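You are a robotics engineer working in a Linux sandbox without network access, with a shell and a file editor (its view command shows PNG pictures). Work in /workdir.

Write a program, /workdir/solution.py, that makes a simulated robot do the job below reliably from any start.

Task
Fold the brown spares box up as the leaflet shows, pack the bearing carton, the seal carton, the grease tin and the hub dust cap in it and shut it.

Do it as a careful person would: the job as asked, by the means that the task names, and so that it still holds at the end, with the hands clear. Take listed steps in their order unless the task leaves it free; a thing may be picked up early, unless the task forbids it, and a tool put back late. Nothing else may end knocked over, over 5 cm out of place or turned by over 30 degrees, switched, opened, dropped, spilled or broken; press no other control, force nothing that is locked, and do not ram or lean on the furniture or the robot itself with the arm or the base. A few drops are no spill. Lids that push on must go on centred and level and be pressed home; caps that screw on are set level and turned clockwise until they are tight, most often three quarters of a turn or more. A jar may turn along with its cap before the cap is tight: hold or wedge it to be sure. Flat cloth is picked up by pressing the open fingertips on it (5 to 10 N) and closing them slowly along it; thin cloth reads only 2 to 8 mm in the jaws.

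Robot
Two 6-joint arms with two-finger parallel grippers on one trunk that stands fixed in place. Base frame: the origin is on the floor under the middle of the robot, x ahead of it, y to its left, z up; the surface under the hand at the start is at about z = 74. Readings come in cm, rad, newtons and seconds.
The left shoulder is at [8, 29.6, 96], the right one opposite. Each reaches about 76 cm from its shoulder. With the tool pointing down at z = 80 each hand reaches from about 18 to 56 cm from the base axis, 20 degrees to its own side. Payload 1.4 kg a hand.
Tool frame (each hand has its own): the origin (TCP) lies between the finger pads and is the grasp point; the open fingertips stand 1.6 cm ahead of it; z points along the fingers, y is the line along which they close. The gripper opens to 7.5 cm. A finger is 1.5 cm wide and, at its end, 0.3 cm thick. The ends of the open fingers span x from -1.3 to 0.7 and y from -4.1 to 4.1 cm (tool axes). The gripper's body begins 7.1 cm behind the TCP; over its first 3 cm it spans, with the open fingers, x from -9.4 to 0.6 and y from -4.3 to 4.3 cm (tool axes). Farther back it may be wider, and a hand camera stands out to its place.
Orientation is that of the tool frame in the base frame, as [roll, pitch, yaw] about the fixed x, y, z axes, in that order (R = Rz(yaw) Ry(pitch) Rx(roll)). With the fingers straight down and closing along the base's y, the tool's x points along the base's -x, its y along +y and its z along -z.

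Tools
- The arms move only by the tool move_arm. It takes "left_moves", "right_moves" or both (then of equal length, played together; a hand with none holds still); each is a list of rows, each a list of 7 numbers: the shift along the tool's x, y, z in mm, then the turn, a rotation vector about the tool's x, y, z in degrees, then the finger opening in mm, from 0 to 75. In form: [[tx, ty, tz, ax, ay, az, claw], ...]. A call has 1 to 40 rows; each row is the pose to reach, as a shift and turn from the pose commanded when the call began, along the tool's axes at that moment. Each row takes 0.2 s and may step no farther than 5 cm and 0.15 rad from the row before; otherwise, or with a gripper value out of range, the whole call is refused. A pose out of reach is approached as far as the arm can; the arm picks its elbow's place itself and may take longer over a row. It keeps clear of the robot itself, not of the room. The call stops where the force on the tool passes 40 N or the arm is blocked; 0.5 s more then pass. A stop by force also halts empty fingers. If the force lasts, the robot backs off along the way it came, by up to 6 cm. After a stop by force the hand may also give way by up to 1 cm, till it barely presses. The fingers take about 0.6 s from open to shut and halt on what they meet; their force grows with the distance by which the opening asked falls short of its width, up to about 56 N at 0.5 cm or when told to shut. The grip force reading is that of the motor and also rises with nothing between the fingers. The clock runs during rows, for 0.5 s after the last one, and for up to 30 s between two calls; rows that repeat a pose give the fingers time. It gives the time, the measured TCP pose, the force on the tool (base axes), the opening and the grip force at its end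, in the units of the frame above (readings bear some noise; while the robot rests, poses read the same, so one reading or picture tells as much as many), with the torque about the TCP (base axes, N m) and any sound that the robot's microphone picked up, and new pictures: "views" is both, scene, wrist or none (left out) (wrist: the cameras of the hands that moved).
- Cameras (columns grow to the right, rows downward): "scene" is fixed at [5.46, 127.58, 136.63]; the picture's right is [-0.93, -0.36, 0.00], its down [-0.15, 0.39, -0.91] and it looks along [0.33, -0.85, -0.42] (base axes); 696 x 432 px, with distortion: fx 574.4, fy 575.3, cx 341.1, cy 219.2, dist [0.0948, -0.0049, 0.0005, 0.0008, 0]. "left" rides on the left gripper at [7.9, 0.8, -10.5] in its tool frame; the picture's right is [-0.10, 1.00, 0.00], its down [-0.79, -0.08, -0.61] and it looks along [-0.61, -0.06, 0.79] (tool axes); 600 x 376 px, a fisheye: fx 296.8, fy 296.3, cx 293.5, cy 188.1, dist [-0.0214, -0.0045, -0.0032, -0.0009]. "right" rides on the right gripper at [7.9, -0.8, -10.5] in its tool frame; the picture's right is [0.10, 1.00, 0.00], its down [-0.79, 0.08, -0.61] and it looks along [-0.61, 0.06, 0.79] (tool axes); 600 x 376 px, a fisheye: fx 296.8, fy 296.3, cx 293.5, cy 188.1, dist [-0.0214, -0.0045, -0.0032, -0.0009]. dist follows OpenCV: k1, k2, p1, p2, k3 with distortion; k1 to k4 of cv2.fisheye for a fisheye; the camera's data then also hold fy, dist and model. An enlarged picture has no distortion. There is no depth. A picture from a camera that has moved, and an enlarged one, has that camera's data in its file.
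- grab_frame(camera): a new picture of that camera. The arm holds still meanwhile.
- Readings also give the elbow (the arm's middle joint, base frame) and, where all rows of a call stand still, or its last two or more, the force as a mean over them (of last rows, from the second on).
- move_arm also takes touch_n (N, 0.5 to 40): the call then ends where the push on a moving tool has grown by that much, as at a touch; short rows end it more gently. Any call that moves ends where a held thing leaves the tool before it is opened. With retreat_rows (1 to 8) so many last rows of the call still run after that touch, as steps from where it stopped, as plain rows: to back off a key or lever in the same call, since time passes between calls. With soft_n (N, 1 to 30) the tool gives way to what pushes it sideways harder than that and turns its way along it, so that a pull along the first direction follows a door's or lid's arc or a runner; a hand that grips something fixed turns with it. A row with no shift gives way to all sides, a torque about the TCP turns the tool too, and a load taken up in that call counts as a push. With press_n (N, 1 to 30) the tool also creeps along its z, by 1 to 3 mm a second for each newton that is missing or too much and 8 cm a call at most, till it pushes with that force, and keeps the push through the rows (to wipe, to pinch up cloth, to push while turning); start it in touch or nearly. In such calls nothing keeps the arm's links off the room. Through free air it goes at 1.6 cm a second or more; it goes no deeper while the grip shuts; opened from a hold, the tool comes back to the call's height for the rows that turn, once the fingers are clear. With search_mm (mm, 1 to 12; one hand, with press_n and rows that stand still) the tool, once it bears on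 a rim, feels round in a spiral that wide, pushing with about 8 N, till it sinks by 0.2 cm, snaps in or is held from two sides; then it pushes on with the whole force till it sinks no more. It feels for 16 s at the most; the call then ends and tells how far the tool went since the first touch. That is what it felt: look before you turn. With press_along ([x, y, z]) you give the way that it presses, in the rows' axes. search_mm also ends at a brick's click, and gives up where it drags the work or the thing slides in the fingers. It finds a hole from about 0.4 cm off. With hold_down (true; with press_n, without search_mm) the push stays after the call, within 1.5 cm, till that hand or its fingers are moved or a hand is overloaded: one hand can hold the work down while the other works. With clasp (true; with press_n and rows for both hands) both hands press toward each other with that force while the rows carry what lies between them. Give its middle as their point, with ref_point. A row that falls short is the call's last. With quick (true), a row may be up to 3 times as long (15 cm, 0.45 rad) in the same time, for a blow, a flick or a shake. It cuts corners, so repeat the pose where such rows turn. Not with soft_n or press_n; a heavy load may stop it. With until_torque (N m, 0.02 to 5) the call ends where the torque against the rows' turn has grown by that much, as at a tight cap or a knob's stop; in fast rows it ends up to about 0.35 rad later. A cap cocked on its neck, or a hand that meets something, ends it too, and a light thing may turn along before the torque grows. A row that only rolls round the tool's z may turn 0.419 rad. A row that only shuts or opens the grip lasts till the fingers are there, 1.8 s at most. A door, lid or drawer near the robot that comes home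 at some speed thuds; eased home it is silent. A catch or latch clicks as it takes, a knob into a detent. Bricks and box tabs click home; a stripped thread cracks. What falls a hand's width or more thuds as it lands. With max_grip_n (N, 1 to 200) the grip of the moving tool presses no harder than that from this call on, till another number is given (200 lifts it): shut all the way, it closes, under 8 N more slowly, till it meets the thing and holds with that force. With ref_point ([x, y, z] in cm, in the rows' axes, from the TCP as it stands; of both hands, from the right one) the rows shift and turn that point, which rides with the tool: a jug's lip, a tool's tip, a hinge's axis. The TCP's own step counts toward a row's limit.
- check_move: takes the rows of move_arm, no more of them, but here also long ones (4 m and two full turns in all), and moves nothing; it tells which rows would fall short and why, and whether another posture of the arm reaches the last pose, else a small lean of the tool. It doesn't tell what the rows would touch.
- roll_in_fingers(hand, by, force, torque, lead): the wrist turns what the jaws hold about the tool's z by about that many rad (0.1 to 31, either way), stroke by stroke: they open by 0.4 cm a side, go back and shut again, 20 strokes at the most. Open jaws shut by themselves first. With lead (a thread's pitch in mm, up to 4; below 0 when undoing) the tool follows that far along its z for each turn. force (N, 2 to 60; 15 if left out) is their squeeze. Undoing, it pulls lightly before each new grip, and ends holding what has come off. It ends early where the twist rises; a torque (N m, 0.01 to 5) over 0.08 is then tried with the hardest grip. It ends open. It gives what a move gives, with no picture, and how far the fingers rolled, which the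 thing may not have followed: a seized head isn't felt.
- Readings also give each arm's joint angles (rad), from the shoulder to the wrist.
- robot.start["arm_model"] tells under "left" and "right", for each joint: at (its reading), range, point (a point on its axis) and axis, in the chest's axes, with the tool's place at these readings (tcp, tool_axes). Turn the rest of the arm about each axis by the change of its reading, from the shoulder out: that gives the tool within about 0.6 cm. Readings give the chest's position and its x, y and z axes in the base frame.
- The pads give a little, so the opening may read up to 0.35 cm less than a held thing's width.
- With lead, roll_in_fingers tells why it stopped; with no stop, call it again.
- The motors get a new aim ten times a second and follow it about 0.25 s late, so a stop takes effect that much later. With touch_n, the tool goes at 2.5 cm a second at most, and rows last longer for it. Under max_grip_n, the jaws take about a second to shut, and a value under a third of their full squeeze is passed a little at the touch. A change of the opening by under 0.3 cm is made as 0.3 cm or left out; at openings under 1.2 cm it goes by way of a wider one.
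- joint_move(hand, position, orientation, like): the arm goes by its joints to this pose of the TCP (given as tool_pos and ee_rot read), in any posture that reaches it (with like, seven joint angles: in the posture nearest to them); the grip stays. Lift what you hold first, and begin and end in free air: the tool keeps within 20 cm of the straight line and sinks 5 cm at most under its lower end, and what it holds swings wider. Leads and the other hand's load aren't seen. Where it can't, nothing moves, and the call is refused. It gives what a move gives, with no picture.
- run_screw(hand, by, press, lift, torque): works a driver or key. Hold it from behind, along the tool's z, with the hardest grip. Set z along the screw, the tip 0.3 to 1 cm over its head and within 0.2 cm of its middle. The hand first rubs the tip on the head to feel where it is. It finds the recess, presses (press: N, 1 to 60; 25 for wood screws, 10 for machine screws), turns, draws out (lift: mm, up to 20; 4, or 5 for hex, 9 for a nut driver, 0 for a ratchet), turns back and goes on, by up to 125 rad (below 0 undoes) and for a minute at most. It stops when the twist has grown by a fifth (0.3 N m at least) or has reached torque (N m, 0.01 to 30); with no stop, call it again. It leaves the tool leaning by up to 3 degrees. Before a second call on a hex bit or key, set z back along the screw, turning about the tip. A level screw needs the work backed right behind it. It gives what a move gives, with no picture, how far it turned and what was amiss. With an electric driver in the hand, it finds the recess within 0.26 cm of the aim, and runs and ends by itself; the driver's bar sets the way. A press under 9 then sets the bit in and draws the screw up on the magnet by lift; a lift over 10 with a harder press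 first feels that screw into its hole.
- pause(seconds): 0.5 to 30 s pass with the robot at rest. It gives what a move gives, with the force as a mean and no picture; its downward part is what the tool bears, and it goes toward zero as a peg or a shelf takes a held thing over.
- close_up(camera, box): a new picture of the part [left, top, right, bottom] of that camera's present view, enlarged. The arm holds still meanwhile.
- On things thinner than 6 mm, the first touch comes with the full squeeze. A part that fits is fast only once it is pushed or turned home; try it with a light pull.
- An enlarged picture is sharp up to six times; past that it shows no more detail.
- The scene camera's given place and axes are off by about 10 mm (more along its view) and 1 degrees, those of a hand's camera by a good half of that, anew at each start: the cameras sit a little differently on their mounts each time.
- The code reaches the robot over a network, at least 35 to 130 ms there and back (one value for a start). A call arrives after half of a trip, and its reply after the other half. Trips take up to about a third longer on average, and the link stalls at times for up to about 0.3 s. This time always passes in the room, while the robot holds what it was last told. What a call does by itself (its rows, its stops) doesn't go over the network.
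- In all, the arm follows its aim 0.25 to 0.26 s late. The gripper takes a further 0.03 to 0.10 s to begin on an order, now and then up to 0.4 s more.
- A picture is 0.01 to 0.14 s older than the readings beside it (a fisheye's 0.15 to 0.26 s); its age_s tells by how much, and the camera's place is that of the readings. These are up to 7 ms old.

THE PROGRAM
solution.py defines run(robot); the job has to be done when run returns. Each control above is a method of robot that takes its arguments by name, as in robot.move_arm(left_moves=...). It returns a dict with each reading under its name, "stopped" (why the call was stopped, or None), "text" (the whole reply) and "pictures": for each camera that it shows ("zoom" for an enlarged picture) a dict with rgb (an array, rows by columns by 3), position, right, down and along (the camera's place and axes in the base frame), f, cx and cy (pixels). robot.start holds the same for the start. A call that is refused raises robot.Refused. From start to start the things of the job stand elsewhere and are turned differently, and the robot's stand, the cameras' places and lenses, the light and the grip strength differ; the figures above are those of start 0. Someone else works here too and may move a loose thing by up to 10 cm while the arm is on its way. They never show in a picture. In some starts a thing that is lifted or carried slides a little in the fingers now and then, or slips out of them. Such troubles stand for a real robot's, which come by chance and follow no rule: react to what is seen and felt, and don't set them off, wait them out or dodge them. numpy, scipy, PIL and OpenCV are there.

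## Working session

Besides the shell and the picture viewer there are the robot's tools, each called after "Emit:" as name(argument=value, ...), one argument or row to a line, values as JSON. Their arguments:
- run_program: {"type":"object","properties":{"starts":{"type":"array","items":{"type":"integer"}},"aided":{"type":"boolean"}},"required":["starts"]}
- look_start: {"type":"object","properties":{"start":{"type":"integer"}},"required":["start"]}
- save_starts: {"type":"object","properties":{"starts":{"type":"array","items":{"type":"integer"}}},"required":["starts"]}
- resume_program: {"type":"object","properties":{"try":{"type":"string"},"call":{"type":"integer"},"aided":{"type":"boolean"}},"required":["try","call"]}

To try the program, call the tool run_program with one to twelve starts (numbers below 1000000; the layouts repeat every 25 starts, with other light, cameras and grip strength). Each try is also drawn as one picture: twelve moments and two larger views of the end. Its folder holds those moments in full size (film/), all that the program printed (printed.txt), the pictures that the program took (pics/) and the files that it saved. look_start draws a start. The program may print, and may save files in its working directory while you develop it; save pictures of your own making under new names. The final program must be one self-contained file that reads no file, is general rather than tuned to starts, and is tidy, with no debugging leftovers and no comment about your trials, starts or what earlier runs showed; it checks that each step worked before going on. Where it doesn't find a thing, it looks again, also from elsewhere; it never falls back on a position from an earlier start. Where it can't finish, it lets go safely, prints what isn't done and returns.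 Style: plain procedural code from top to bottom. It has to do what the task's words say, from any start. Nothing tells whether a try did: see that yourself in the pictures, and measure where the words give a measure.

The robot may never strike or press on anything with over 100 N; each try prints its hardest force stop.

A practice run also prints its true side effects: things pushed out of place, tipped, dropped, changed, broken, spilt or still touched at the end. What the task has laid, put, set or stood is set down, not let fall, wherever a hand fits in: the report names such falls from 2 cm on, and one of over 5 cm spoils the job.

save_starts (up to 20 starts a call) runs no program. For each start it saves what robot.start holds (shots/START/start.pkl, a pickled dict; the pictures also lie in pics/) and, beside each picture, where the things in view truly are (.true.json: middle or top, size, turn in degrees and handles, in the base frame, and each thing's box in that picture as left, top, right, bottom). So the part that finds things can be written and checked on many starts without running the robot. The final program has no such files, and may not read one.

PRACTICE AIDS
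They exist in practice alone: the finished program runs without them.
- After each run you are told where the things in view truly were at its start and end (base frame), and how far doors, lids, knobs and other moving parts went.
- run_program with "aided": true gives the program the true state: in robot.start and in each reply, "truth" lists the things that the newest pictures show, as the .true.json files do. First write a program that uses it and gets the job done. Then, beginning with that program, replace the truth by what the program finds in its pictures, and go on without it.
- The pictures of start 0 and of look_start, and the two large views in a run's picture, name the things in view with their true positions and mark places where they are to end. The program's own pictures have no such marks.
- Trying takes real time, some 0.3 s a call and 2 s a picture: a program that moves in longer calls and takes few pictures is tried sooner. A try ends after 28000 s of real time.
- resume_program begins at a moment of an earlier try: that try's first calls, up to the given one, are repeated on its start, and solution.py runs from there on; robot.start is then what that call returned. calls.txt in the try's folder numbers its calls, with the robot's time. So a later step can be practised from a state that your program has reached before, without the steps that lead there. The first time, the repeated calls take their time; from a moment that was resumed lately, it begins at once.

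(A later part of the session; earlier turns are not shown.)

```bash
cd /workdir && cat src/b_see.py
```

```text
# ---------------------------------------------------------------- the box as hinged panels

def box_panels():
    """Each panel's parent, the middle of its crease, the way out from the crease, its length and its corners, all flat."""
    def both(half):
        return half + [(-x, y) for x, y in half[::-1]]

    rows = [("floor", None, (0, 0), Y, both([(8.65, -9.15), (8.65, 9.15)])),
            ("front wall", "floor", (0, -9.15), -Y, both([(8.8, -14.47), (8.8, -9.15)])),
            ("wall top", "front wall", (0, -14.47), -Y, both([(8.36, -15.13), (8.8, -14.47)])),
            ("inner wall", "wall top", (0, -15.13), -Y, both([(3.0, -20.24), (3.2, -20.54), (6.33, -20.54), (6.53, -20.24),
                                                              (8.09, -20.24), (8.36, -15.13)])),
            ("back wall", "floor", (0, 9.15), Y, both([(8.63, 9.15), (8.63, 14.46)])),
            ("lid", "back wall", (0, 14.46), Y, both([(8.24, 14.46), (8.24, 31.75)])),
            ("lid flap", "lid", (0, 31.75), Y, both([(7.77, 31.75), (6.57, 36.3)]))]
    for side, s in (("near", 1), ("far", -1)):
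        ear = [(9, 8.82), (13.77, 8.82), (13.77, 12.83), (12.77, 14.8), (9, 14.8)]
        wing = [(8.17, 15.14), (9, 15.34), (10, 15.93), (10.9, 16.97), (12.7, 20.13), (12.7, 29.43), (8.17, 31.02)]
        for name, parent, crease, out, corners in [
                ("side", "floor", (8.65, 0), X, [(8.65, -8.82), (13.95, -8.82), (13.95, 8.82), (8.65, 8.82)]),
                ("front ear", side + " side", (11.4, -8.82), -Y, [(x, -y) for x, y in ear[::-1]]),
                ("back ear", side + " side", (11.4, 8.82), Y, ear), ("lid wing", "lid", (8.17, 24.8), X, wing)]:
            rows.append((f"{side} {name}", parent, (s * crease[0], crease[1]), out * [s, 1, 1],
                         [(s * x, y) for x, y in corners[::s]]))
    panels = {}
    for name, parent, crease, out, corners in rows:
        crease, corners = np.r_[crease, 0.15], np.c_[corners, np.full(len(corners), 0.15)]
        length = {"wall top": 5.77, "inner wall": 5.11}.get(name, np.max((corners - crease) @ out))
        outline = corners[:, :2].astype(np.float32)
        grid = product(*(np.arange(low, high, 1.2) for low, high in zip(outline.min(0), outline.max(0))))
        dots = [(x, y, 0.15) for x, y in grid if cv2.pointPolygonTest(outline, (float(x), float(y)), False) > 0]
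        for a, b in zip(corners, np.roll(corners, 1, 0)):
            dots += list(np.linspace(a, b, int(np.linalg.norm(b - a)) + 1, endpoint=False))
        panels[name] = dict(parent=parent, crease=crease, out=out, axis=np.cross(out, Z), length=length, corners=corners,
                            dots=np.array(dots), slab=np.vstack([corners - 0.15 * Z, corners + 0.15 * Z]))
    return panels


PANELS = box_panels()
BOX = {}
PARTS = {"bearing carton": dict(width=5.4, height=2.0, square=True), "seal carton": dict(width=5.6, height=1.8, square=True),
         "grease tin": dict(width=5.0, height=2.1, square=False), "hub dust cap": dict(width=5.0, height=2.2, square=False)}


def box_frame(place=None):
    return on_table(*(BOX["place"] if place is None else place)) @ np.diag([BOX["mirror"], 1, 1, 1])


def from_box(way):
    return box_frame()[:3, :3] @ way


def panel_frames(angles):
    """What carries each panel from its flat place to its folded place, in the box frame."""
    frames = {None: np.eye(4)}
    for name, panel in PANELS.items():
        rotation = turn(panel["axis"] * np.radians(angles[name]))
        frames[name] = frames[panel["parent"]] @ pose(panel["crease"] - rotation @ panel["crease"], rotation)
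    return frames


def part_corners(name, place):
    part = PARTS[name]
    turns = np.radians(np.arange(45, 360, 90) if part["square"] else np.arange(0, 360, 15))
    rim = part["width"] / (2 ** 0.5 if part["square"] else 2) * np.c_[np.cos(turns), np.sin(turns), 0 * turns]
    return carry(on_table(*place), np.vstack([rim, rim + part["height"] * Z]))


def obstacles(but=None):
    """Points on everything that stands on the table, in the base frame."""
    points = [[(200, 0, 0)]]
    if "place" in BOX:
        frames = panel_frames(BOX["angles"])
        points += [carry(box_frame() @ frames[name], panel["dots"]) for name, panel in PANELS.items()]
    for name, part in PARTS.items():
        if "place" in part and name not in (but, STATE.get("taking")):
            top = np.split(part_corners(name, part["place"]), 2)[1]
            points += [np.linspace(top, np.roll(top, shift, 0), 6).reshape(-1, 3) for shift in (1, len(top) // 2)]
    return np.vstack(points)


# ---------------------------------------------------------------- cameras

def camera_pose(picture):
    u, _, v = np.linalg.svd(np.array([picture["right"], picture["down"], picture["along"]], float).T)
    return pose(picture["position"], u @ v)


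def project(picture, camera, points):
    local = (np.asarray(points, float) - camera[:3, 3]) @ camera[:3, :3]
    k = picture.get("dist")
    if picture.get("model") == "fisheye":
        radius = np.hypot(local[..., 0], local[..., 1]) + 1e-9
        angle = np.arctan2(radius, local[..., 2])
        a = np.minimum(angle, 1.1) ** 2
        x, y = (local[..., i] * angle * (1 + a * (k[0] + a * (k[1] + a * (k[2] + a * k[3])))) / radius for i in (0, 1))
    else:
        x, y = (local[..., i] / np.maximum(local[..., 2], 1e-3) for i in (0, 1))
        if k is not None and len(k):
            a = np.minimum(x * x + y * y, 2)
            gain = 1 + a * (k[0] + a * (k[1] + a * k[4]))
            x, y = x * gain + 2 * k[2] * x * y + k[3] * (a + 2 * x * x), y * gain + k[2] * (a + 2 * y * y) + 2 * k[3] * x * y
    return np.stack([picture["f"] * x + picture["cx"], picture.get("fy", picture["f"]) * y + picture["cy"]], -1)


def camera_now(hand):
    if hand == "scene": return STATE["scene"]  # dev
    return tool_now(hand) @ ARM[hand]["mount"]


def snap(hand):
    """A new picture from a hand's camera, with the camera's best known pose."""
    return dict(call("grab_frame", camera=hand)["pictures"][hand], camera=camera_now(hand))


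def enlarge(hand, points):
    """An enlarged picture of the part of a camera's view that holds the points."""
    whole = STATE["robot"].start["pictures"][hand]
    height, width = whole["rgb"].shape[:2]
    pixels = project(whole, camera_now(hand), points)
    low = np.clip(pixels.min(0), 0, [width - 40, height - 40])
    high = np.clip(pixels.max(0), low + 40, [width, height])
    picture = call("close_up", camera=hand, box=[*map(int, low), *map(int, high)])["pictures"]["zoom"]
    return dict(picture, camera=camera_now(hand))


def top_view(picture, xs, ys, z):
    """The picture as laid on the level plane at height z, indexed by x and y; black where it doesn't reach."""
    grid = np.stack([*np.meshgrid(xs, ys, indexing="ij"), np.full((len(xs), len(ys)), z)], -1)
    pixels = project(picture, picture["camera"], grid).astype(np.float32)
    return cv2.remap(picture["rgb"], pixels[..., 0], pixels[..., 1], cv2.INTER_LINEAR)


def card_and_table(rgb):
    r, g, b = np.moveaxis(rgb.astype(np.float32), -1, 0)
    card = (r > 1.18 * b) & (g > 1.06 * b) & (r > 1.04 * g) & (r < 1.6 * g) & (r > 50)
    return card, (b > 1.12 * r) & (b > 40)


# ---------------------------------------------------------------- the flat blank and the calibration of the arms

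HALF_OUTLINE = np.array([
    (0, -20.24), (3.0, -20.24), (3.2, -20.54), (6.33, -20.54), (6.53, -20.24), (8.09, -20.24), (8.36, -15.13),
    (8.8, -14.6), (9, -14.8), (12.77, -14.8), (13.77, -12.83), (13.77, -8.82), (13.95, -8.82), (13.95, 8.82),
    (13.77, 8.82), (13.77, 12.83), (12.77, 14.8), (9, 14.8), (9, 15.34), (10, 15.93), (10.9, 16.97), (12.7, 20.13),
    (12.7, 29.43), (8.25, 31.02), (8.24, 31.75), (7.77, 31.75), (6.57, 36.3), (0, 36.3)])
OUTLINE = np.vstack([HALF_OUTLINE, HALF_OUTLINE[::-1] * [-1, 1]])


def outline_samples():
    points, normals = [], []
    for a, b in zip(OUTLINE, OUTLINE[1:]):
        for distance in np.arange(0.4, np.linalg.norm(b - a) - 0.3, 0.5):
            along = unit(b - a)
            x, y = a + distance * along
            if not (8.9 < abs(x) < 10.5 and 14 < y < 17):
                points.append([x, y, 0.3])
                normals.append([along[1], -along[0], 0])
    return np.array(points), np.array(normals)


def outline_edges(picture, camera, reach):
    """Where the card meets the table, within reach pixels of the outline; camera is in the box frame."""
    warmth = gaussian_filter(picture["rgb"][..., 0].astype(np.float32) - picture["rgb"][..., 2], 0.7)
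    points, normals = outline_samples()
    points[np.sum((camera[:3, 3] - points) * normals, 1) > 0, 2] = 0.17
    pixels = project(picture, camera, points)
    along = project(picture, camera, points + 0.05 * np.cross(Z, normals)) - pixels
    across = along[:, ::-1] * [1, -1] / (np.linalg.norm(along, axis=1)[:, None] + 1e-9)
    across *= np.sign(np.sum((project(picture, camera, points + 0.05 * normals) - pixels) * across, 1))[:, None]
    offsets = np.arange(-reach - 3, reach + 3.01, 0.5)
    scan = pixels[:, None] + across[:, None] * offsets[:, None]
    value = map_coordinates(warmth, [scan[..., 1], scan[..., 0]], order=1, cval=np.nan)
    drop = np.nan_to_num(np.where((value[:, :-12] > 15) & (value[:, 12:] < -10), value[:, 4:-8] - value[:, 8:-4], 0))
    best = np.clip(drop.argmax(1), 1, drop.shape[1] - 2)
    before, peak, after = (drop[np.arange(len(best)), best + i] for i in (-1, 0, 1))
    found = (peak > 18) & (peak >= before) & (peak >= after)
    offset = offsets[best + 6] + 0.25 * (before - after) / np.minimum(before - 2 * peak + after, -1e-6)
    return points[found], (pixels + across * offset[:, None])[found], across[found]


def fit_camera(picture, guess, reaches=(40, 30, 20, 10, 5, 3, 2)):
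    """The camera's pose in the box frame from the flat blank's outline, its covariance and the edges that fit."""
    six = np.zeros(6)
    for reach in reaches:
        points, pixels, across = outline_edges(picture, guess @ nudge(six), reach)

        def misses(six):
            return np.r_[np.sum((project(picture, guess @ nudge(six), points) - pixels) * across, 1),
                         0.2 * six[:3], 4 * six[3:]]

        fit = least_squares(misses, six, loss="cauchy", f_scale=max(reach / 5, 0.5))
        six = fit.x
    return guess @ nudge(six), 0.6 * np.linalg.inv(fit.jac.T @ fit.jac), int(np.sum(np.abs(fit.fun[:-6]) < 0.8))


def search_blank(picture):
    """The camera's pose in the box frame, with no guess of where the blank lies, and the edges that fit."""
    xs, ys = np.arange(-15, 110, 0.8), np.arange(-85, 85, 0.8)
    card, table = card_and_table(top_view(picture, xs, ys, TABLE + 0.3))
    seen = card.astype(np.float32) - table
    hits = []
    for yaw in range(0, 360, 4):
        shape = np.zeros((91, 91), np.uint8)
        corners = (OUTLINE - [0, 8]) @ about(Z, yaw)[:2, :2].T / 0.8 + 45
        cv2.fillPoly(shape, [np.round(corners[:, ::-1]).astype(np.int32)], 1)
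        score = cv2.matchTemplate(seen, 2 * shape.astype(np.float32) - cv2.dilate(shape, np.ones((9, 9))), cv2.TM_CCORR)
        i, j = np.unravel_index(score.argmax(), score.shape)
        hits.append((score.max(), yaw, on_table(xs[i + 45], ys[j + 45], yaw) @ pose(-8 * Y)))
    best = max(hits, key=lambda hit: hit[0])
    turned = max((hit for hit in hits if abs(wrap(hit[1] - best[1])) > 150), key=lambda hit: hit[0])
    fits = [fit_camera(picture, inverse(hit[2]) @ picture["camera"]) for hit in (best, turned)]
    return max(fits, key=lambda fit: fit[2])


def find_fingertips(hand):
    """Correct the camera's place on the hand by where the open fingertips show against the card."""
    mount, half = ARM[hand]["mount"], opening(hand) / 2 + 0.156
    tips = np.array([[0.55, -half, 1.43], [0.55, half, 1.43]])
    picture = enlarge(hand, carry(tool_now(hand), [tip + [dx, dy, 0] for tip in tips for dx in (-3, 3) for dy in (-2, 2)]))
    red = gaussian_filter(picture["rgb"][..., 0].astype(np.float32), 1.0)
    scale, seen = picture["f"] / 14, []
    card = card_and_table(cv2.blur(picture["rgb"], (5, 5)))[0]
    _, labels = cv2.connectedComponents(cv2.morphologyEx((~card).astype(np.uint8), cv2.MORPH_OPEN, np.ones((7, 7))))
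    for column, row in project(picture, mount, tips):
        left, top = max(int(column - 2.2 * scale), 0), max(int(row - 2.2 * scale), 0)
        part = labels[top:int(row + 2.2 * scale), left:int(column + 2.2 * scale)]
        rows, columns = np.nonzero(part == np.bincount(part[-1], minlength=2)[1:].argmax() + 1)
        if len(rows) < 200 or rows.min() < 0.4 * scale:
            return False
        left, top = left + int(columns[rows.argmin()] - 0.4 * scale), top + int(rows.min() - 0.3 * scale)
        part = red[top:top + int(0.9 * scale), max(left, 0):left + int(0.9 * scale)]
        dark, bright = np.percentile(part, 5), np.median(part[:int(0.2 * scale)])
        rows, columns = np.nonzero(part < (dark + bright) / 2)
        if bright < 1.4 * dark or left < 0 or rows.min() < 2:
            return False
        end = rows < rows.min() + 0.2 * scale
        seen.append([left + columns[end].mean(), top + rows[end].mean()])
    fit = least_squares(lambda six: np.r_[(project(picture, mount @ nudge(six), tips) - seen).ravel() / 0.5,
                                          six[:3] / 0.8, six[3:] / 0.008], np.zeros(6))
    if fit.cost < 15:
        ARM[hand]["mount"] = mount @ nudge(fit.x)
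        for view in STATE["views"]:
            view["age"] = 0
        adjust()
    return fit.cost < 15


def adjust():
    """Fit the errors of both arms and the blank's places to all views of the flat blank."""
    views, places = STATE["views"], STATE["places"]
    size = np.r_[ERROR_SIZE, ERROR_SIZE, np.tile([30.0, 30.0, 60.0], len(places))]
    values = np.r_[ARM["left"]["errors"], ARM["right"]["errors"], np.ravel(places)]
    mean = np.r_[np.zeros(60), np.ravel(places)]

    def miss(view, values):
        hand, first = view["hand"], 30 * HANDS.index(view["hand"])
        camera = true_tool(hand, view["q"], view["lean"], values[first:first + 30]) @ ARM[hand]["mount"]
        off = inverse(on_table(*values[60:].reshape(-1, 3)[view["place"]]) @ view["camera"]) @ camera
        return view["weight"] @ np.r_[off[:3, 3], turn_vector(off[:3, :3])]

    for _ in range(3):
        normal, pull = np.diag(size ** -2), (mean - values) / size ** 2
        for view in views:
            first, now = 30 * HANDS.index(view["hand"]), miss(view, values)
            if "slope" not in view or view["age"] < 6:
                view["slope"] = np.zeros((6, 33))
                view["free"] = np.r_[first:first + 30, 60 + 3 * view["place"] + np.arange(3)]
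                for k, index in enumerate(view["free"]):
                    view["slope"][:, k] = (miss(view, values + 1e-5 * (np.arange(len(values)) == index)) - now) / 1e-5
            view["age"] += 1
            view["miss"] = np.linalg.norm(now)
            trust = 1 / (1 + (view["miss"] / 5) ** 2) if view["age"] > 2 else 1
            normal[np.ix_(view["free"], view["free"])] += trust * view["slope"].T @ view["slope"]
            pull[view["free"]] -= trust * view["slope"].T @ now
        values = values + np.linalg.solve(normal, pull)
    ARM["left"]["errors"], ARM["right"]["errors"] = values[:30], values[30:60]
    places[:] = values[60:].reshape(-1, 3).tolist()
    BOX["place"] = np.array(places[-1])
    for hand in HANDS:
        ARM[hand]["aim"] = true_tool(hand, ARM[hand]["q"], 0)


def sight_blank(hand):
    """Add a view of the flat blank to the calibration. A blank that has moved gets a new place."""
    picture, places = snap(hand), STATE["places"]
    known = sum(view["hand"] == hand for view in STATE["views"])
    camera, spread, edges = fit_camera(picture, inverse(box_frame()) @ picture["camera"]) if places else (None, None, 0)
    if edges < 110:
        camera, spread, edges = max((camera, spread, edges), search_blank(picture), key=lambda fit: fit[2])
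    if edges < 70:
        return False
    frame = picture["camera"] @ inverse(camera)
    if not places or (known >= 3 and gap(frame, box_frame())[0] > 2.0):
        places.append([frame[0, 3], frame[1, 3], np.degrees(np.arctan2(frame[1, 0], frame[0, 0]))])
    spread = spread + np.diag(np.r_[[0.05] * 3, [0.0015] * 3] ** 2)
    STATE["views"].append(dict(hand=hand, q=read_joints(hand), lean=read_lean(hand), camera=camera, age=0,
                               place=len(places) - 1, weight=np.linalg.cholesky(np.linalg.inv(spread)).T))
    adjust()
    return True


def learn_friction(hand):
    arm = ARM[hand]
    lag = (joint_angles(hand, arm["command"]) - read_joints(hand)) * arm["lean"]
    arm["lags"].append(np.where(np.abs(arm["lean"]) == 1, lag, arm["friction"]))
    arm["friction"] = np.clip(0.92 * np.median(arm["lags"], 0), 0.002, 0.04)


def calibrate():
    """Look at the flat blank from several postures of each arm, and at the fingertips."""
    STATE.update(views=[], places=[])
    STATE["scene"] = camera_pose(STATE["robot"].start["pictures"]["scene"])  # dev
    BOX.update(angles=dict.fromkeys(PANELS, 0.0), mirror=1)
    for hand in HANDS:
        ARM[hand]["mount"] = inverse(read_tool(hand)) @ camera_pose(STATE["robot"].start["pictures"][hand])
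        ARM[hand]["lags"] = [ARM[hand]["friction"]]
    for hand in HANDS:
        swing(hand, rest_pose(hand), 75)
    postures = [((32, 10, 99), 0, 0, 35), ((36, 2, 90), 10, 0, 0), ((42, 12, 88), 15, 20, 75),
                ((40, -4, 87), 25, -20, -60), ((30, 4, 86), 0, -25, 20), ((44, 4, 88), 35, 25, -20),
                ((40, 14, 86), 5, -15, -70), ((36, -6, 88), 20, 10, 85)]
    for hand in HANDS:
        s = SIDE[hand]
        for (x, y, z), lean_out, lean_side, roll in postures:
            swing(hand, hand_pose(hand, [x, y * s, z], lean_out, lean_side * s, roll * s), rest=2)
            learn_friction(hand)
            sight_blank(hand)
        if sum(view["hand"] == hand for view in STATE["views"]) < 5:
            raise Failed("the flat box was not found")
        for y in (1, 23, 4, 20):
            spot = carry(box_frame(), y * Y)
            away = spot - [6, 30 * s, TABLE]
            lean_out = np.clip(3 * (np.linalg.norm(away) - 42), 0, 45)
            tip = spot + 5 * (np.cos(np.radians(lean_out + 30)) * Z - np.sin(np.radians(lean_out + 30)) * unit(away))
            goal = hand_pose(hand, tip + 1.5 * Z, lean_out)
            if slack(solve(hand, goal)) > 0.03:
                swing(hand, raised(goal, 4))
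                go({hand: [goal]}, rest=2)
                found = find_fingertips(hand)
                sight_blank(hand)
                go({hand: [raised(goal, 5)]})
                if found:
                    break
        else:
            raise Failed(f"the {hand} fingertips were not seen")
        swing(hand, rest_pose(hand))
    BOX["mirror"] = 1 if np.cos(np.radians(BOX["place"][2])) < 0 else -1
    BOX["hands"] = HANDS[::BOX["mirror"]]
```

```bash
cd /workdir && cat src/c_find.py; cat dev/L; cat dev/s; cat dev/dbg.py; cat dev/build.sh; ls runs | tail
```

```text
# ---------------------------------------------------------------- following the box while it is folded

PLAIN = dict(f=300.0, cx=400.0, cy=230.0)


def plain_view(hand):
    """A new picture with straight lines kept straight, and which of its pixels show the room rather than the fingers."""
    picture, arm = snap(hand), ARM[hand]
    if "unwarp" not in arm:
        rays = np.stack([*np.meshgrid(np.arange(800) - PLAIN["cx"], np.arange(460) - PLAIN["cy"]), np.full((460, 800), PLAIN["f"])], -1)
        arm["unwarp"] = project(picture, np.eye(4), rays).astype(np.float32)
    free = cv2.remap(np.ones(picture["rgb"].shape[:2], np.uint8), arm["unwarp"], None, cv2.INTER_NEAREST)
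    for finger in np.split(finger_balls(opening(hand)), 2):
        points = [ball[:3] + ball[3] * way for ball in finger for way in (X, Y, Z, -X, -Y, -Z, 1.7 * np.sign(ball[1]) * Y + X)]
        cv2.fillConvexPoly(free, cv2.convexHull(project(PLAIN, arm["mount"], points).astype(np.int32)), 0)
    free[380:] = 0
    return dict(PLAIN, rgb=cv2.remap(picture["rgb"], arm["unwarp"], None, cv2.INTER_LINEAR), free=cv2.erode(free, np.ones((5, 5))),
                camera=picture["camera"])


def ramp(value, low, high):
    return np.clip((value - low) / (high - low), 0, 1)


def box_view(hand):
    """A plain view with +1 where it shows card and -1 where it shows the table; the parts are left out."""
    view = plain_view(hand)
    for name, part in PARTS.items():
        if "place" in part:
            outline = project(view, view["camera"], part_corners(name, part["place"]))
            cv2.fillConvexPoly(view["free"], cv2.convexHull(np.clip(outline, -3000, 3000).astype(np.int32)), 0)
    r, g, b = np.moveaxis(cv2.blur(view["rgb"].astype(np.float32), (3, 3)), -1, 0)
    warmth = (r - b) / (r + b + 20)
    view["signs"] = (ramp(warmth, 0.05, 0.13) * (r < 1.9 * g) - ramp(-warmth, 0.02, 0.08)) * view["free"]
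    return view


def cover(signs, outlines):
    """The sum of the signs under convex outlines (pixels), and the number of pixels there."""
    mask = np.zeros(signs.shape, np.uint8)
    for outline in outlines:
        cv2.fillConvexPoly(mask, cv2.convexHull((16 * np.clip(outline, -3000, 3000)).astype(np.int32)), 1, shift=4)
    area = cv2.countNonZero(mask)
    return cv2.mean(signs, mask)[0] * area, area


def box_cover(views, place, angles, key="signs"):
    frames, frame = panel_frames(angles), box_frame(place)
    slabs = [carry(frame @ frames[name], panel["slab"]) for name, panel in PANELS.items()]
    cuts = np.cumsum([len(slab) for slab in slabs])[:-1]
    return sum(cover(view[key], np.split(project(view, view["camera"], np.vstack(slabs)), cuts))[0] for view in views)


def climb(score, best, steps, rounds):
    """Raise a score by trying steps along each number, halving the steps in each round."""
    best, steps = np.array(best, float), np.diag(steps)
    value = score(best)
    for _ in range(rounds):
        before = None
        while before is None or np.any(before != best):
            before = best
            for step in [*steps, *-steps, None]:
                trial = 2 * best - before if step is None else best + step
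                new = score(trial)
                if new > value:
                    best, value = trial, new
        steps = steps / 2
    return best, value


def fit_box(views, names=()):
    """The box's place and the angles of the named panels that match its outline in the views best."""
    frame, known = on_table(*BOX["place"]), np.array([BOX["angles"][name] for name in names])

    def state(values):
        middle = carry(frame, [values[0], values[1] + 6, 0])
        yaw = BOX["place"][2] + values[2]
        return np.r_[(middle - about(Z, yaw) @ (6 * Y))[:2], yaw], {**BOX["angles"], **dict(zip(names, values[3:]))}

    def score(values):
        return box_cover(views, *state(values)) - 2 * np.abs(values[3:] - known).sum() - 15 * np.abs(values[:3]).sum()

    values = climb(lambda place: score(np.r_[place, known]), np.zeros(3), (3, 3, 8), 4)[0]
    values = np.r_[values, known]
    for i in [*range(3, len(values))] * 2:
        values = max([values] + [np.r_[values[:i], angle, values[i + 1:]] for angle in range(-18, 110, 6)], key=score)
    return state(climb(score, values, (0.4, 0.4, 1.2) + (4,) * len(names), 4)[0])


def viewpoint(hand, target, height, distances):
    """A free pose from which a hand's camera sees a point at a slant, above its fingers."""
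    things = cKDTree(obstacles())
    for distance, turned in product(distances, (0, -25, 25)):
        heading = about(Z, bearing(hand, target) + turned * SIDE[hand])
        rotation = heading @ about(Y, 20 - np.degrees(np.arctan2(distance, height))) @ DOWN
        tool = pose(target + height * Z - distance * heading @ X, rotation) @ pose(-ARM[hand]["mount"][:3, 3])
        q = solve(hand, tool)
        if slack(q) > 0.1 and clearance(hand, q, 7.5, things)[0] > 2:
            return tool
    return rest_pose(hand)


def look(*names):
    """Look at the box with both hands' cameras; update its place and the angles of the named panels."""
    for height in (30, 38, 24):
        views = []
        for hand in sorted(HANDS, key=lambda hand: ARM[hand]["aim"][2, 3]):
            swing(hand, viewpoint(hand, carry(box_frame(), (0, 6, 3)), height, (26, 32, 20, 38, 14, 8, 2)), rest=2)
            views.append(box_view(hand))
        place, angles = fit_box(views, names)
        seen = box_cover([dict(view, free=view["free"].astype(np.float32)) for view in views], place, angles, "free")
        share = box_cover(views, place, angles) / max(seen, 1)
        judge(views, names, place, angles, share)  # dev
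        if seen > 20000 and share > 0.7:
            BOX.update(place=place, angles=angles)
            return
    raise Failed("the box was not found")


def check_box(hand):
    """Make sure by one picture that the box still lies where it was seen."""
    view = box_view(hand)
    place, angles = fit_box([view])
    gain = box_cover([view], place, angles) - box_cover([view], BOX["place"], angles)
    print(f"    check {hand} {np.round(place - BOX['place'], 1)} gain {gain:.0f}")  # dev
    if gain > 3000 and np.linalg.norm((place - BOX["place"]) * (1, 1, 0.3)) > 1.2:
        raise Failed("the box has moved")


# ---------------------------------------------------------------- finding the parts

def part_maps(view, xs, ys, slope):
    """On a level grid: where the view reaches, what isn't bare table, what isn't card either, and each part's colour."""
    eye, grid = view["camera"][:3, 3], np.stack(np.meshgrid(xs, ys, indexing="ij"), -1)
    rgb = cv2.GaussianBlur(top_view(view, xs, ys, TABLE + 1.5).astype(np.float32), (0, 0), 0.7)
    free = top_view(dict(view, rgb=view["free"].astype(np.float32)), xs, ys, TABLE + 1.5) > 0.99
    free &= np.linalg.norm(grid - eye[:2], axis=-1) < slope * (eye[2] - TABLE)
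    free = cv2.erode(free.astype(np.uint8), np.ones((3, 3))) > 0
    r, g, b = np.moveaxis(rgb, -1, 0)
    light = r + g + b + 30
    tone = np.stack([(r - b) / light, (2 * g - r - b) / light, 0.12 * np.log(light)], -1)
    card, table = card_and_table(rgb)
    table &= free
    usual = np.median(tone[table], 0) if table.any() else np.zeros(3)
    coarse = (int(np.ptp(ys) / 1.5), int(np.ptp(xs) / 1.5))
    ground = median_filter(cv2.resize(np.where(table[..., None], tone, usual), coarse, interpolation=cv2.INTER_AREA), (11, 11, 1))
    warm, green, bright = np.moveaxis(tone - cv2.resize(ground, (len(ys), len(xs))), -1, 0)
    busy = ramp(np.sqrt(warm ** 2 + green ** 2 + np.maximum(bright, 0) ** 2), 0.025, 0.05)
    card &= cKDTree(box_dots()[:, :2]).query(grid, distance_upper_bound=6)[0] < 6
    card = cv2.dilate(cv2.morphologyEx(card.astype(np.uint8), cv2.MORPH_OPEN, np.ones((5, 5))), np.ones((3, 3)))
    maps = dict(zip(PARTS, [ramp(-tone[..., 1], 0.08, 0.16) * (r > b), ramp(-warm, 0.04, 0.1), ramp(green, 0.08, 0.2)]))
    maps["hub dust cap"] = 0.3 * ramp(bright, 0.02, 0.06) - sum(maps.values())
    maps.update(free=1, busy=busy, thing=busy * (1 - card))
    return {key: (layer * free).astype(np.float32) for key, layer in maps.items()}


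def blob_score(name, maps, step):
    """How much each place looks like a part: a patch of its size and colour with bare ground round it."""
    radius = np.hypot(*np.meshgrid(*[np.arange(-int(6 / step), int(6 / step) + 1) * step] * 2))
    rim = 4.5 if PARTS[name]["square"] else 3.6

    def mean(key, where):
        kernel = (where / where.sum()).astype(np.float32)
        weight, total = (cv2.filter2D(sum(layers[k] for layers in maps), -1, kernel, borderType=cv2.BORDER_CONSTANT) for k in ("free", key))
        return total / np.maximum(weight, 0.8)

    ring = mean("thing", (radius > rim) & (radius < rim + 1.3))
    return mean("thing", radius < 2.2) - 2.5 * ring + np.minimum(2 * mean(name, radius < 3.2), 0.5)


def survey():
    """Look over the table from several places; note where it is bare and where the parts that are not yet packed lie."""
    xs, ys, maps = np.arange(14, 86, 0.4), np.arange(-72, 72, 0.4), []
    for hand in HANDS:
        to_rest(OTHER[hand])
        for x, y, lean, heading in ((26, 42, 1, 10), (26, 14, 1, 0), (44, 10, 14, 0), (44, 40, 14, 5)):
            tip = [x, y * SIDE[hand], 99]
            swing(hand, hand_pose(hand, tip, lean, 0, heading * SIDE[hand] - bearing(hand, tip)), 75, rest=2)
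            maps.append(part_maps(plain_view(hand), xs, ys, 1.7))
    to_rest(HANDS[-1])
    grid = np.stack(np.meshgrid(xs, ys, indexing="ij"), -1)
    taken = np.zeros(grid.shape[:2], bool)
    for name, part in PARTS.items():
        if "packed" not in part:
            score = np.where(taken, 0, blob_score(name, maps, 0.4))
            best = np.unravel_index(score.argmax(), score.shape)
            print(f"  survey {name} {grid[best].round(1)} {score[best]:.2f} next {score[np.linalg.norm(grid - grid[best], axis=-1) > 5].max():.2f}")  # dev
            if score[best] < 0.6:
                raise Failed(f"the {name} was not found")
            part["place"] = np.r_[grid[best], 0]
        taken |= np.linalg.norm(grid - part["place"][:2], axis=-1) < 5
    busy = 2 * sum(layers["busy"] for layers in maps) >= sum(layers["free"] for layers in maps)
    STATE["busy"] = cKDTree(grid[(median_filter(busy, 5)) & ~taken])


def sight_part(name, search):
    """Measure a part's place in one picture of its hand's camera, searching round the known place or only at it."""
    part, step = PARTS[name], 0.15
    view, start = plain_view(part["hand"]), part["place"]
    xs, ys = (np.arange(-16, 16, step) + start[i] for i in (0, 1))
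    maps, grid = part_maps(view, xs, ys, 6), np.stack(np.meshgrid(xs, ys, indexing="ij"), -1)
    signs, eye = 2 * maps["thing"] - maps["free"], view["camera"][:3, 3]

    def covered(place):
        rays = part_corners(name, place) - eye
        spots = eye + rays * (TABLE + 1.5 - eye[2]) / rays[:, 2:]
        return cover(signs, [(spots[:, 1::-1] - (ys[0], xs[0])) / step])

    if search:
        score = blob_score(name, [maps], step) - 0.01 * np.linalg.norm(grid - start[:2], axis=-1)
        start = np.r_[grid[np.unravel_index(score.argmax(), score.shape)], 0]
    place, value = max((climb(lambda place: covered(place)[0], start + turned * Z, (0.6, 0.6, 10), 4)
                        for turned in ((0, 30, 60) if search and part["square"] else (0,))), key=lambda fit: fit[1])
    judge_part(name, view, place, score.max() if search else 0, value / max(covered(place)[1], 1))  # dev
    if value < 0.4 * covered(place)[1] or (score.max() < 0.6 if search else np.linalg.norm((place - start)[:2]) > 2):
        return False
    part["place"] = place
    return True


def find_part(name):
    """Look down on a part from above and measure its place."""
    hand = PARTS[name]["hand"]
    swing(hand, viewpoint(hand, np.r_[PARTS[name]["place"][:2], TABLE + 1], 30, (10, 15, 20, 25, 30, 36, 4)), 75, rest=2)
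    return sight_part(name, True)
#!/usr/bin/env python3
# dev/L run first last : calls of a run
import sys,glob,pickle,numpy as np
sys.path.insert(0,'/workdir/dev')
from sol import *
d=pickle.load(open(glob.glob(f'/workdir/runs/{sys.argv[1]}*')[0]+'/log.pkl','rb'))
g=lambda v,n=1:' '.join(f'{x:.{n}f}' for x in v)
for e in d['log']:
    if int(sys.argv[2])<=e['n']<=int(sys.argv[3]) and 'time_s' in e['r'] and e['name']!='grab_frame':
        r=e['r']; F=inverse(on_table(*e['box']['place'])@np.diag([e['box']['mirror'],1,1,1])) if len(sys.argv)<5 else np.eye(4)
        for h in HANDS:
            m=e['args'].get(h+'_moves')
            if m or e['args'].get('hand')==h:
                T,A=F@e['tool'][h],F@e['aim'][h]
                print(e['n'],f"t{r['time_s']:.0f}",h[0],len(m or []),'tip',g(carry(T,1.6*Z)),'aim',g(carry(A,1.6*Z)),'rot',g(np.degrees(turn_vector(T[:3,:3]@A[:3,:3].T)),0),'F',g(F[:3,:3]@r[h+'_wrist_force'],0),'o',r[h+'_opening'],'q',g(np.delete(r[h+'_joint angles'],2),2),(r['stopped'] or '')[:60])
#!/bin/bash
# dev/s N : short report of the last N runs
for d in $(ls -d /workdir/runs/* | tail -${1:-1}); do echo "== $d"; grep -vE '^  way|^  survey .* 1\.[0-9]+ next|^  slide|^  grip .* 3.0 |^  ear|^\[[0-9]+\] (park|pack)|^    check.*gain -?([0-9]{1,3}|[12][0-9]{3})$|err -?0\.[0-4],-?0\.[0-4],-?[0-9] score (0.00|1...) q (0.[89]|1)' $d/out.txt | sed -e 's/(the readings are.*//; s/; the commanded pose.*//; s/^\(\[[0-9]*\]\) t[0-9]* \(the \)\?/\1 /; s/ err -\?0\.[0-3],-\?0\.[0-3],-\?0\.[0-9]//; s/ sh 0\.9[0-9]//' | grep -v '^cut short: stopped.*limit' | cut -c1-${W:-170}; done

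# ---- development hooks
import pickle, time, os, sys, builtins, json, traceback, glob
DRY=os.environ.get('DRY')
LOG=[]; MARKS={}; SKIP=[]; TRUE={}; SEEN=[]
_out=open('out.txt','w')
def print(*a,**k):
    builtins.print(*a,file=sys.stdout if DRY else _out,flush=True)
def _copy(x): return pickle.loads(pickle.dumps(x))
_call=call
def call(name,**a):
    STATE['n']=STATE.get('n',0)+1
    r=_call(name,**a)
    for l in r.get('text','').splitlines():
        if 'heard' in l: print('  ~',STATE['n'],l[:120])
    for x in r.get('truth') or []: TRUE[x['name']]=dict(x,n=STATE['n'])
    LOG.append(dict(n=STATE['n'],name=name,args=a,r=r,aim={h:ARM[h]['aim'] for h in HANDS},cmd={h:ARM[h]['command'] for h in HANDS},tool={h:tool_now(h) for h in HANDS},cams={c:camera_now(c) for c in ('scene',)+HANDS} if 'mount' in ARM['right'] else None,box=_copy(BOX)))
    return r
def _state():
    s={k:v for k,v in STATE.items() if k!='robot'}; s['reading']={k:v for k,v in s['reading'].items() if k!='pictures'}
    return _copy(dict(ARM={h:{k:v for k,v in ARM[h].items() if k!='unwarp'} for h in HANDS},BOX=BOX,PARTS=PARTS,STATE=s))
def mark(name):
    STATE['stage']=name; MARKS[STATE.get('n',0)]=_state()
def restore(robot,run,n):
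    d=pickle.load(open(glob.glob(f'/workdir/runs/{run}*')[0]+'/marks.pkl','rb')); m=d['marks'][n]
    ARM.update(m['ARM']); BOX.update(m['BOX']); STATE.update(m['STATE']); PARTS.update(m['PARTS']); STATE['robot']=robot
    for h in HANDS: ARM[h].setdefault('stops',0)
    robot.start['pictures']=d['pictures']; SKIP[:]=[STATE['stage']]; MARKS.update({k:v for k,v in d['marks'].items() if k<=n})
def save():
    pickle.dump(dict(marks=MARKS,pictures=STATE['robot'].start['pictures']),open('marks.pkl','wb'))
    pickle.dump(dict(log=LOG,seen=SEEN,start=STATE['robot'].start,**_state()),open('log.pkl','wb'))
SHORT={'near front ear':'nFe','far front ear':'fFe','near back ear':'nBe','far back ear':'fBe','near side':'nS','far side':'fS','front wall':'F','wall top':'top','inner wall':'inn','back wall':'B','lid':'lid','lid flap':'flap','far lid wing':'fW','near lid wing':'nW'}
def true_name(name):
    a,b=('right','left')[::BOX['mirror']]
    return 'brown spares box '+name.replace('near',a).replace('far',b)
def true_box(age=12):
    t=TRUE.get('brown spares box'); n=STATE['n']
    place=np.array([*t['centre'][:2],t['yaw']]) if t and n-t['n']<age else None
    return place,{k:TRUE[true_name(k)]['now'] for k in SHORT if true_name(k) in TRUE and n-TRUE[true_name(k)]['n']<age}
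def truth_line(age=1):
    place,ang=true_box(age); t=TRUE.get('brown spares box')
    return (f"box {place[0]},{place[1]},{place[2]:.0f} "+(f"tilt {t['tilt']} " if t['tilt'] else '') if place is not None else '')+' '.join(f'{SHORT[k]}={v:.0f}' for k,v in ang.items() if abs(v)>3 and abs(v-BOX['angles'][k])>3)
def gauge():
    if 'gauge' not in STATE:
        t=true_box(999)[0]
        STATE['gauge']=np.eye(4) if t is None else on_table(*BOX['place'])@inverse(on_table(*t))
        print('gauge',np.round(BOX['place']-t,1) if t is not None else None)
    return STATE['gauge']
def gauged(p):
    F=gauge()@on_table(*p); return np.array([F[0,3],F[1,3],np.degrees(np.arctan2(F[1,0],F[0,0]))])
def _pack(v): return {k:x for k,x in v.items() if k!='signs'}
def judge(views,names,place,angles,share):
    t,ang=true_box(); t=None if t is None else gauged(t)
    SEEN.append(dict(kind='box',n=STATE['n'],views=[_pack(v) for v in views],names=names,before=_copy(BOX),parts=_copy(PARTS),place=place,angles=angles,true=(t,ang)))
    e='' if t is None else 'err %.1f,%.1f,%.1f'%(*(place-t)[:2],wrap(place[2]-t[2]))
    print(f"[{STATE['n']}] t{STATE['reading']['time_s']:.0f} {STATE.get('stage')}: {place[0]:.1f},{place[1]:.1f},{wrap(place[2]):.0f} {e} sh {share:.2f}",' '.join(f"{SHORT[k]}={angles[k]:.0f}({ang.get(k,np.nan):.0f})" for k in SHORT if k in names or abs(angles[k]-ang.get(k,angles[k]))>7))
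def judge_part(name,view,place,score,quality):
    t=TRUE.get(name); t=gauged([*t['centre'][:2],t['yaw']]) if t and t['n']==STATE['n'] else None
    SEEN.append(dict(kind='part',n=STATE['n'],views=[view],name=name,before=_copy(BOX),parts=_copy(PARTS),place=place,true=t))
    e='' if t is None else 'err %.1f,%.1f,%.0f'%(*(place-t)[:2],(place[2]-t[2]+45)%90-45 if PARTS[name]['square'] else 0)
    print(f"[{STATE['n']}] {name} {place[0]:.1f},{place[1]:.1f} {e} score {score:.2f} q {quality:.2f}")
def show(name,w):
    print('  way',name,*([w['hand'],w['toward'].astype(int).tolist()[:2],w['lean'],w['shift']] if 'hand' in w else []),round(w['margin'],1))
def tell(label='',who=HANDS,cam='scene'):
    if not STATE.get('verbose',VERBOSE): return
    r=call('grab_frame',camera=cam); R=STATE['reading']
    F=inverse(box_frame())
    def one(h):
        q=read_joints(h); tau=STIFFNESS*(joint_angles(h,ARM[h]['command'])-q); w=np.array([1/.5,1/1.4,1/.9,1/.12,1/.09,1/.09])
        force=np.linalg.lstsq(leverage(h,q,ARM[h]['touch'])*w[:,None],tau*w,rcond=None)[0]
        T=F@tool_now(h)
        g=lambda v,n:' '.join(f'{x:.{n}f}' for x in v)
        return f"{h[0]} tip({g(carry(T,ARM[h]['touch']),1)}) F({g(F[:3,:3]@force,0)}) o{R[h+'_opening']}"
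    print(f"    ({STATE['n']}) {label}: {truth_line()} |",*[one(h) for h in HANDS if h in who and tool_now(h)[2,3]<92])
    return r
VERBOSE=True
def peek(hand,at,r=2.0):
    return enlarge(hand,carry(box_frame(),[np.add(at,[a,b,c]) for a in(-r,r) for b in(-r,r) for c in (-r/2,r/2)]))
if DRY:
    sys.path.insert(0,'/workdir/dev')
    import coll
    def audit(tracks):
        n=max(map(len,tracks.values())); worst={}
        def note(k,v):
            if v<worst.get(k[0],(1e9,))[0]: worst[k[0]]=(round(float(v),2),k[1])
        for i in range(0,n):
            c={}
            for h in HANDS:
                q,g=(tracks[h][min(i,len(tracks[h])-1)][:2] if h in tracks else (ARM[h]['q'],ARM[h]['grip']))
                c[h]=a=coll.capsules(globals(),h,q,g/10)
                if h in tracks:
                    m=np.minimum(q-JOINT_RANGE[:,0],JOINT_RANGE[:,1]-q); note(('slack',f'{h[0]} J{m.argmin()+1} row{i}/{n}'),m.min())
                    d=coll.platform(a); note(('body',f'{h[0]} {coll.NAMES[a[3][d.argmin()]]} row{i}/{n}'),d.min())
                    w=true_tool(h,q,0)@inverse(chain(h,q)[0]); d=np.minimum(carry(w,a[0])[:,2],carry(w,a[1])[:,2])-a[2]-TABLE; d[a[3]==0]=99
                    note(('table',f'{h[0]} {coll.NAMES[a[3][d.argmin()]]} row{i}/{n}'),d.min())
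            d=coll.arm_arm(c['left'],c['right']); a,b=np.unravel_index(d.argmin(),d.shape)
            note(('arms',f"{coll.NAMES[c['left'][3][a]]}-{coll.NAMES[c['right'][3][b]]} row{i}/{n}"),d.min())
        bad={k:v for k,v in worst.items() if v[0]<dict(slack=0.015,body=1.5,table=0.2,arms=1.5)[k]}
        if bad:
            f=sys._getframe(1); where=[]
            while f:
                if f.f_code.co_name not in('play','go','swing','<module>','audit') and 'solution' in f.f_code.co_filename: where.append(f'{f.f_code.co_name}:{f.f_lineno}')
                f=f.f_back
            print('  ! '+' '.join(where[:2]),bad)
    _play=play
    def play(tracks,**o):
        audit(tracks); return _play(tracks,**o)
    def call(name,**a):
        R=dict(STATE['reading'],stopped=None,text=''); STATE['n']=STATE.get('n',0)+1
        for h in HANDS:
            T=chain(h,ARM[h]['q'])[0]
            R.update({h+'_tool_pos':T[:3,3],h+'_ee_rot':Rotation.from_matrix(T[:3,:3]).as_euler('xyz'),h+'_opening':ARM[h]['grip']/10})
        R['time_s']=R['time_s']+0.6+0.2*len(a.get('left_moves') or a.get('right_moves') or [])
        STATE['clicks']=2
        STATE['reading']=R; return R
    tell=peek=snap=save=check_box=expect_card=lambda *a,**k:None
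    holds=sight_part=lambda *a:True
    def _things():
        o={}
        for f in glob.glob(f'/workdir/shots/{DRY}/pics/*.true.json'):
            t=json.load(open(f))
            for x in (t['things'] if isinstance(t,dict) else t): o[x['name']]=x
        return o
    def calibrate():
        t=_things()['brown spares box']
        BOX.update(angles=dict.fromkeys(PANELS,0.0),place=np.array([*t['centre'][:2],t['yaw']]))
        BOX["mirror"] = 1 if np.cos(np.radians(BOX["place"][2])) < 0 else -1
        BOX["hands"] = HANDS[::BOX["mirror"]]
        for h in HANDS:
            ARM[h]["mount"] = inverse(read_tool(h)) @ camera_pose(STATE["robot"].start["pictures"][h]); swing(h,rest_pose(h))
        STATE['gauge']=np.eye(4); print('box',BOX['place'],BOX['mirror'])
    def survey():
        for k,x in _things().items():
            if k in PARTS and 'place' not in PARTS[k]: PARTS[k]['place']=np.array([*x['centre'][:2],x['yaw']]); print(' ',k,PARTS[k]['place'])
        c=carry(box_frame(),8*Y)[1]; STATE['busy']=cKDTree([(x,y) for x in range(14,90) for y in (max(c-57,-68),min(c+60,70))])
    def look(*names):
        for hand in sorted(HANDS, key=lambda hand: ARM[hand]["aim"][2, 3]):
            v=viewpoint(hand, carry(box_frame(), (0, 6, 3)), 30,(26, 32, 20, 38, 14, 8, 2))
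            if gap(v,rest_pose(hand))[0]<0.01: print('  ! no viewpoint',hand)
            swing(hand, v, rest=2)
        print(f"[{STATE['n']}] t{STATE['reading']['time_s']:.0f} {STATE.get('stage')}",np.round(BOX['place'],1))
    _pinch_up=pinch_up
    def pinch_up(name):
        _pinch_up(name); BOX['angles']['inner wall' if name=='wall top' else name]=26
def _skipping(f,after=None):
    def g(*a):
        if SKIP: return
        f(*a)
        if after: after()
    return g
calibrate=_skipping(calibrate,lambda:(gauge(),mark('survey')))
_survey=survey
def survey():
    if SKIP and SKIP[0]!='survey': return
    SKIP.clear(); _survey()
    for k in PARTS:
        if k in TRUE:
            e=PARTS[k]['place'][:2]-gauged([*TRUE[k]['centre'][:2],0])[:2]
            if np.abs(e).max()>1: print('  survey err',k,e.round(1))
look=_skipping(look)
_work=work
STOP=[]
def _staged(what,step):
    def marked(*a):
        mark(what)
        if what in STOP: raise KeyboardInterrupt
        return step(*a)
    return marked
def work(what,panels,step,*a):
    if SKIP and SKIP[0]!=what: return
    SKIP.clear(); _work(what,panels,_staged(what,step),*a)
_move_part=move_part
def move_part(name,step):
    what=f'{step.__name__} {name}'
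    if SKIP and SKIP[0]!=what: return
    SKIP.clear(); print(f"[{STATE['n']}]",what); _move_part(name,_staged(what,step))
_run=run; _start_arms=start_arms
RESUME=None
def start_arms(robot):
    if RESUME: restore(robot,*RESUME)
    else: _start_arms(robot)
def run(robot):
    t=time.process_time()
    try: _run(robot); tell('end')
    except KeyboardInterrupt: print('stopped at',STATE['stage'],STATE['n'])
    except Exception: print(traceback.format_exc()[-1500:])
    finally: save(); print('calls',STATE['n'],'t',round(STATE['reading']['time_s']),'cpu',round(time.process_time()-t))
#!/bin/bash
# build.sh ['python lines']  -> solution.py with dev hooks ; build.sh final -> clean
cd /workdir
if [ "$1" = final ]; then cat src/*.py | grep -v "# dev$" > solution.py; else (cat src/*.py dev/dbg.py; if [ -f "$1" ]; then cat "$1"; else echo "$1"; fi) > solution.py; fi
python3 -m py_compile solution.py && cat src/*.py | grep -v "# dev$" > dev/sol.py
052_start8
053_start8
054_start8
055_start8
056_start8
057_start8
058_start8
059_start12
059_start4
059_start7
```

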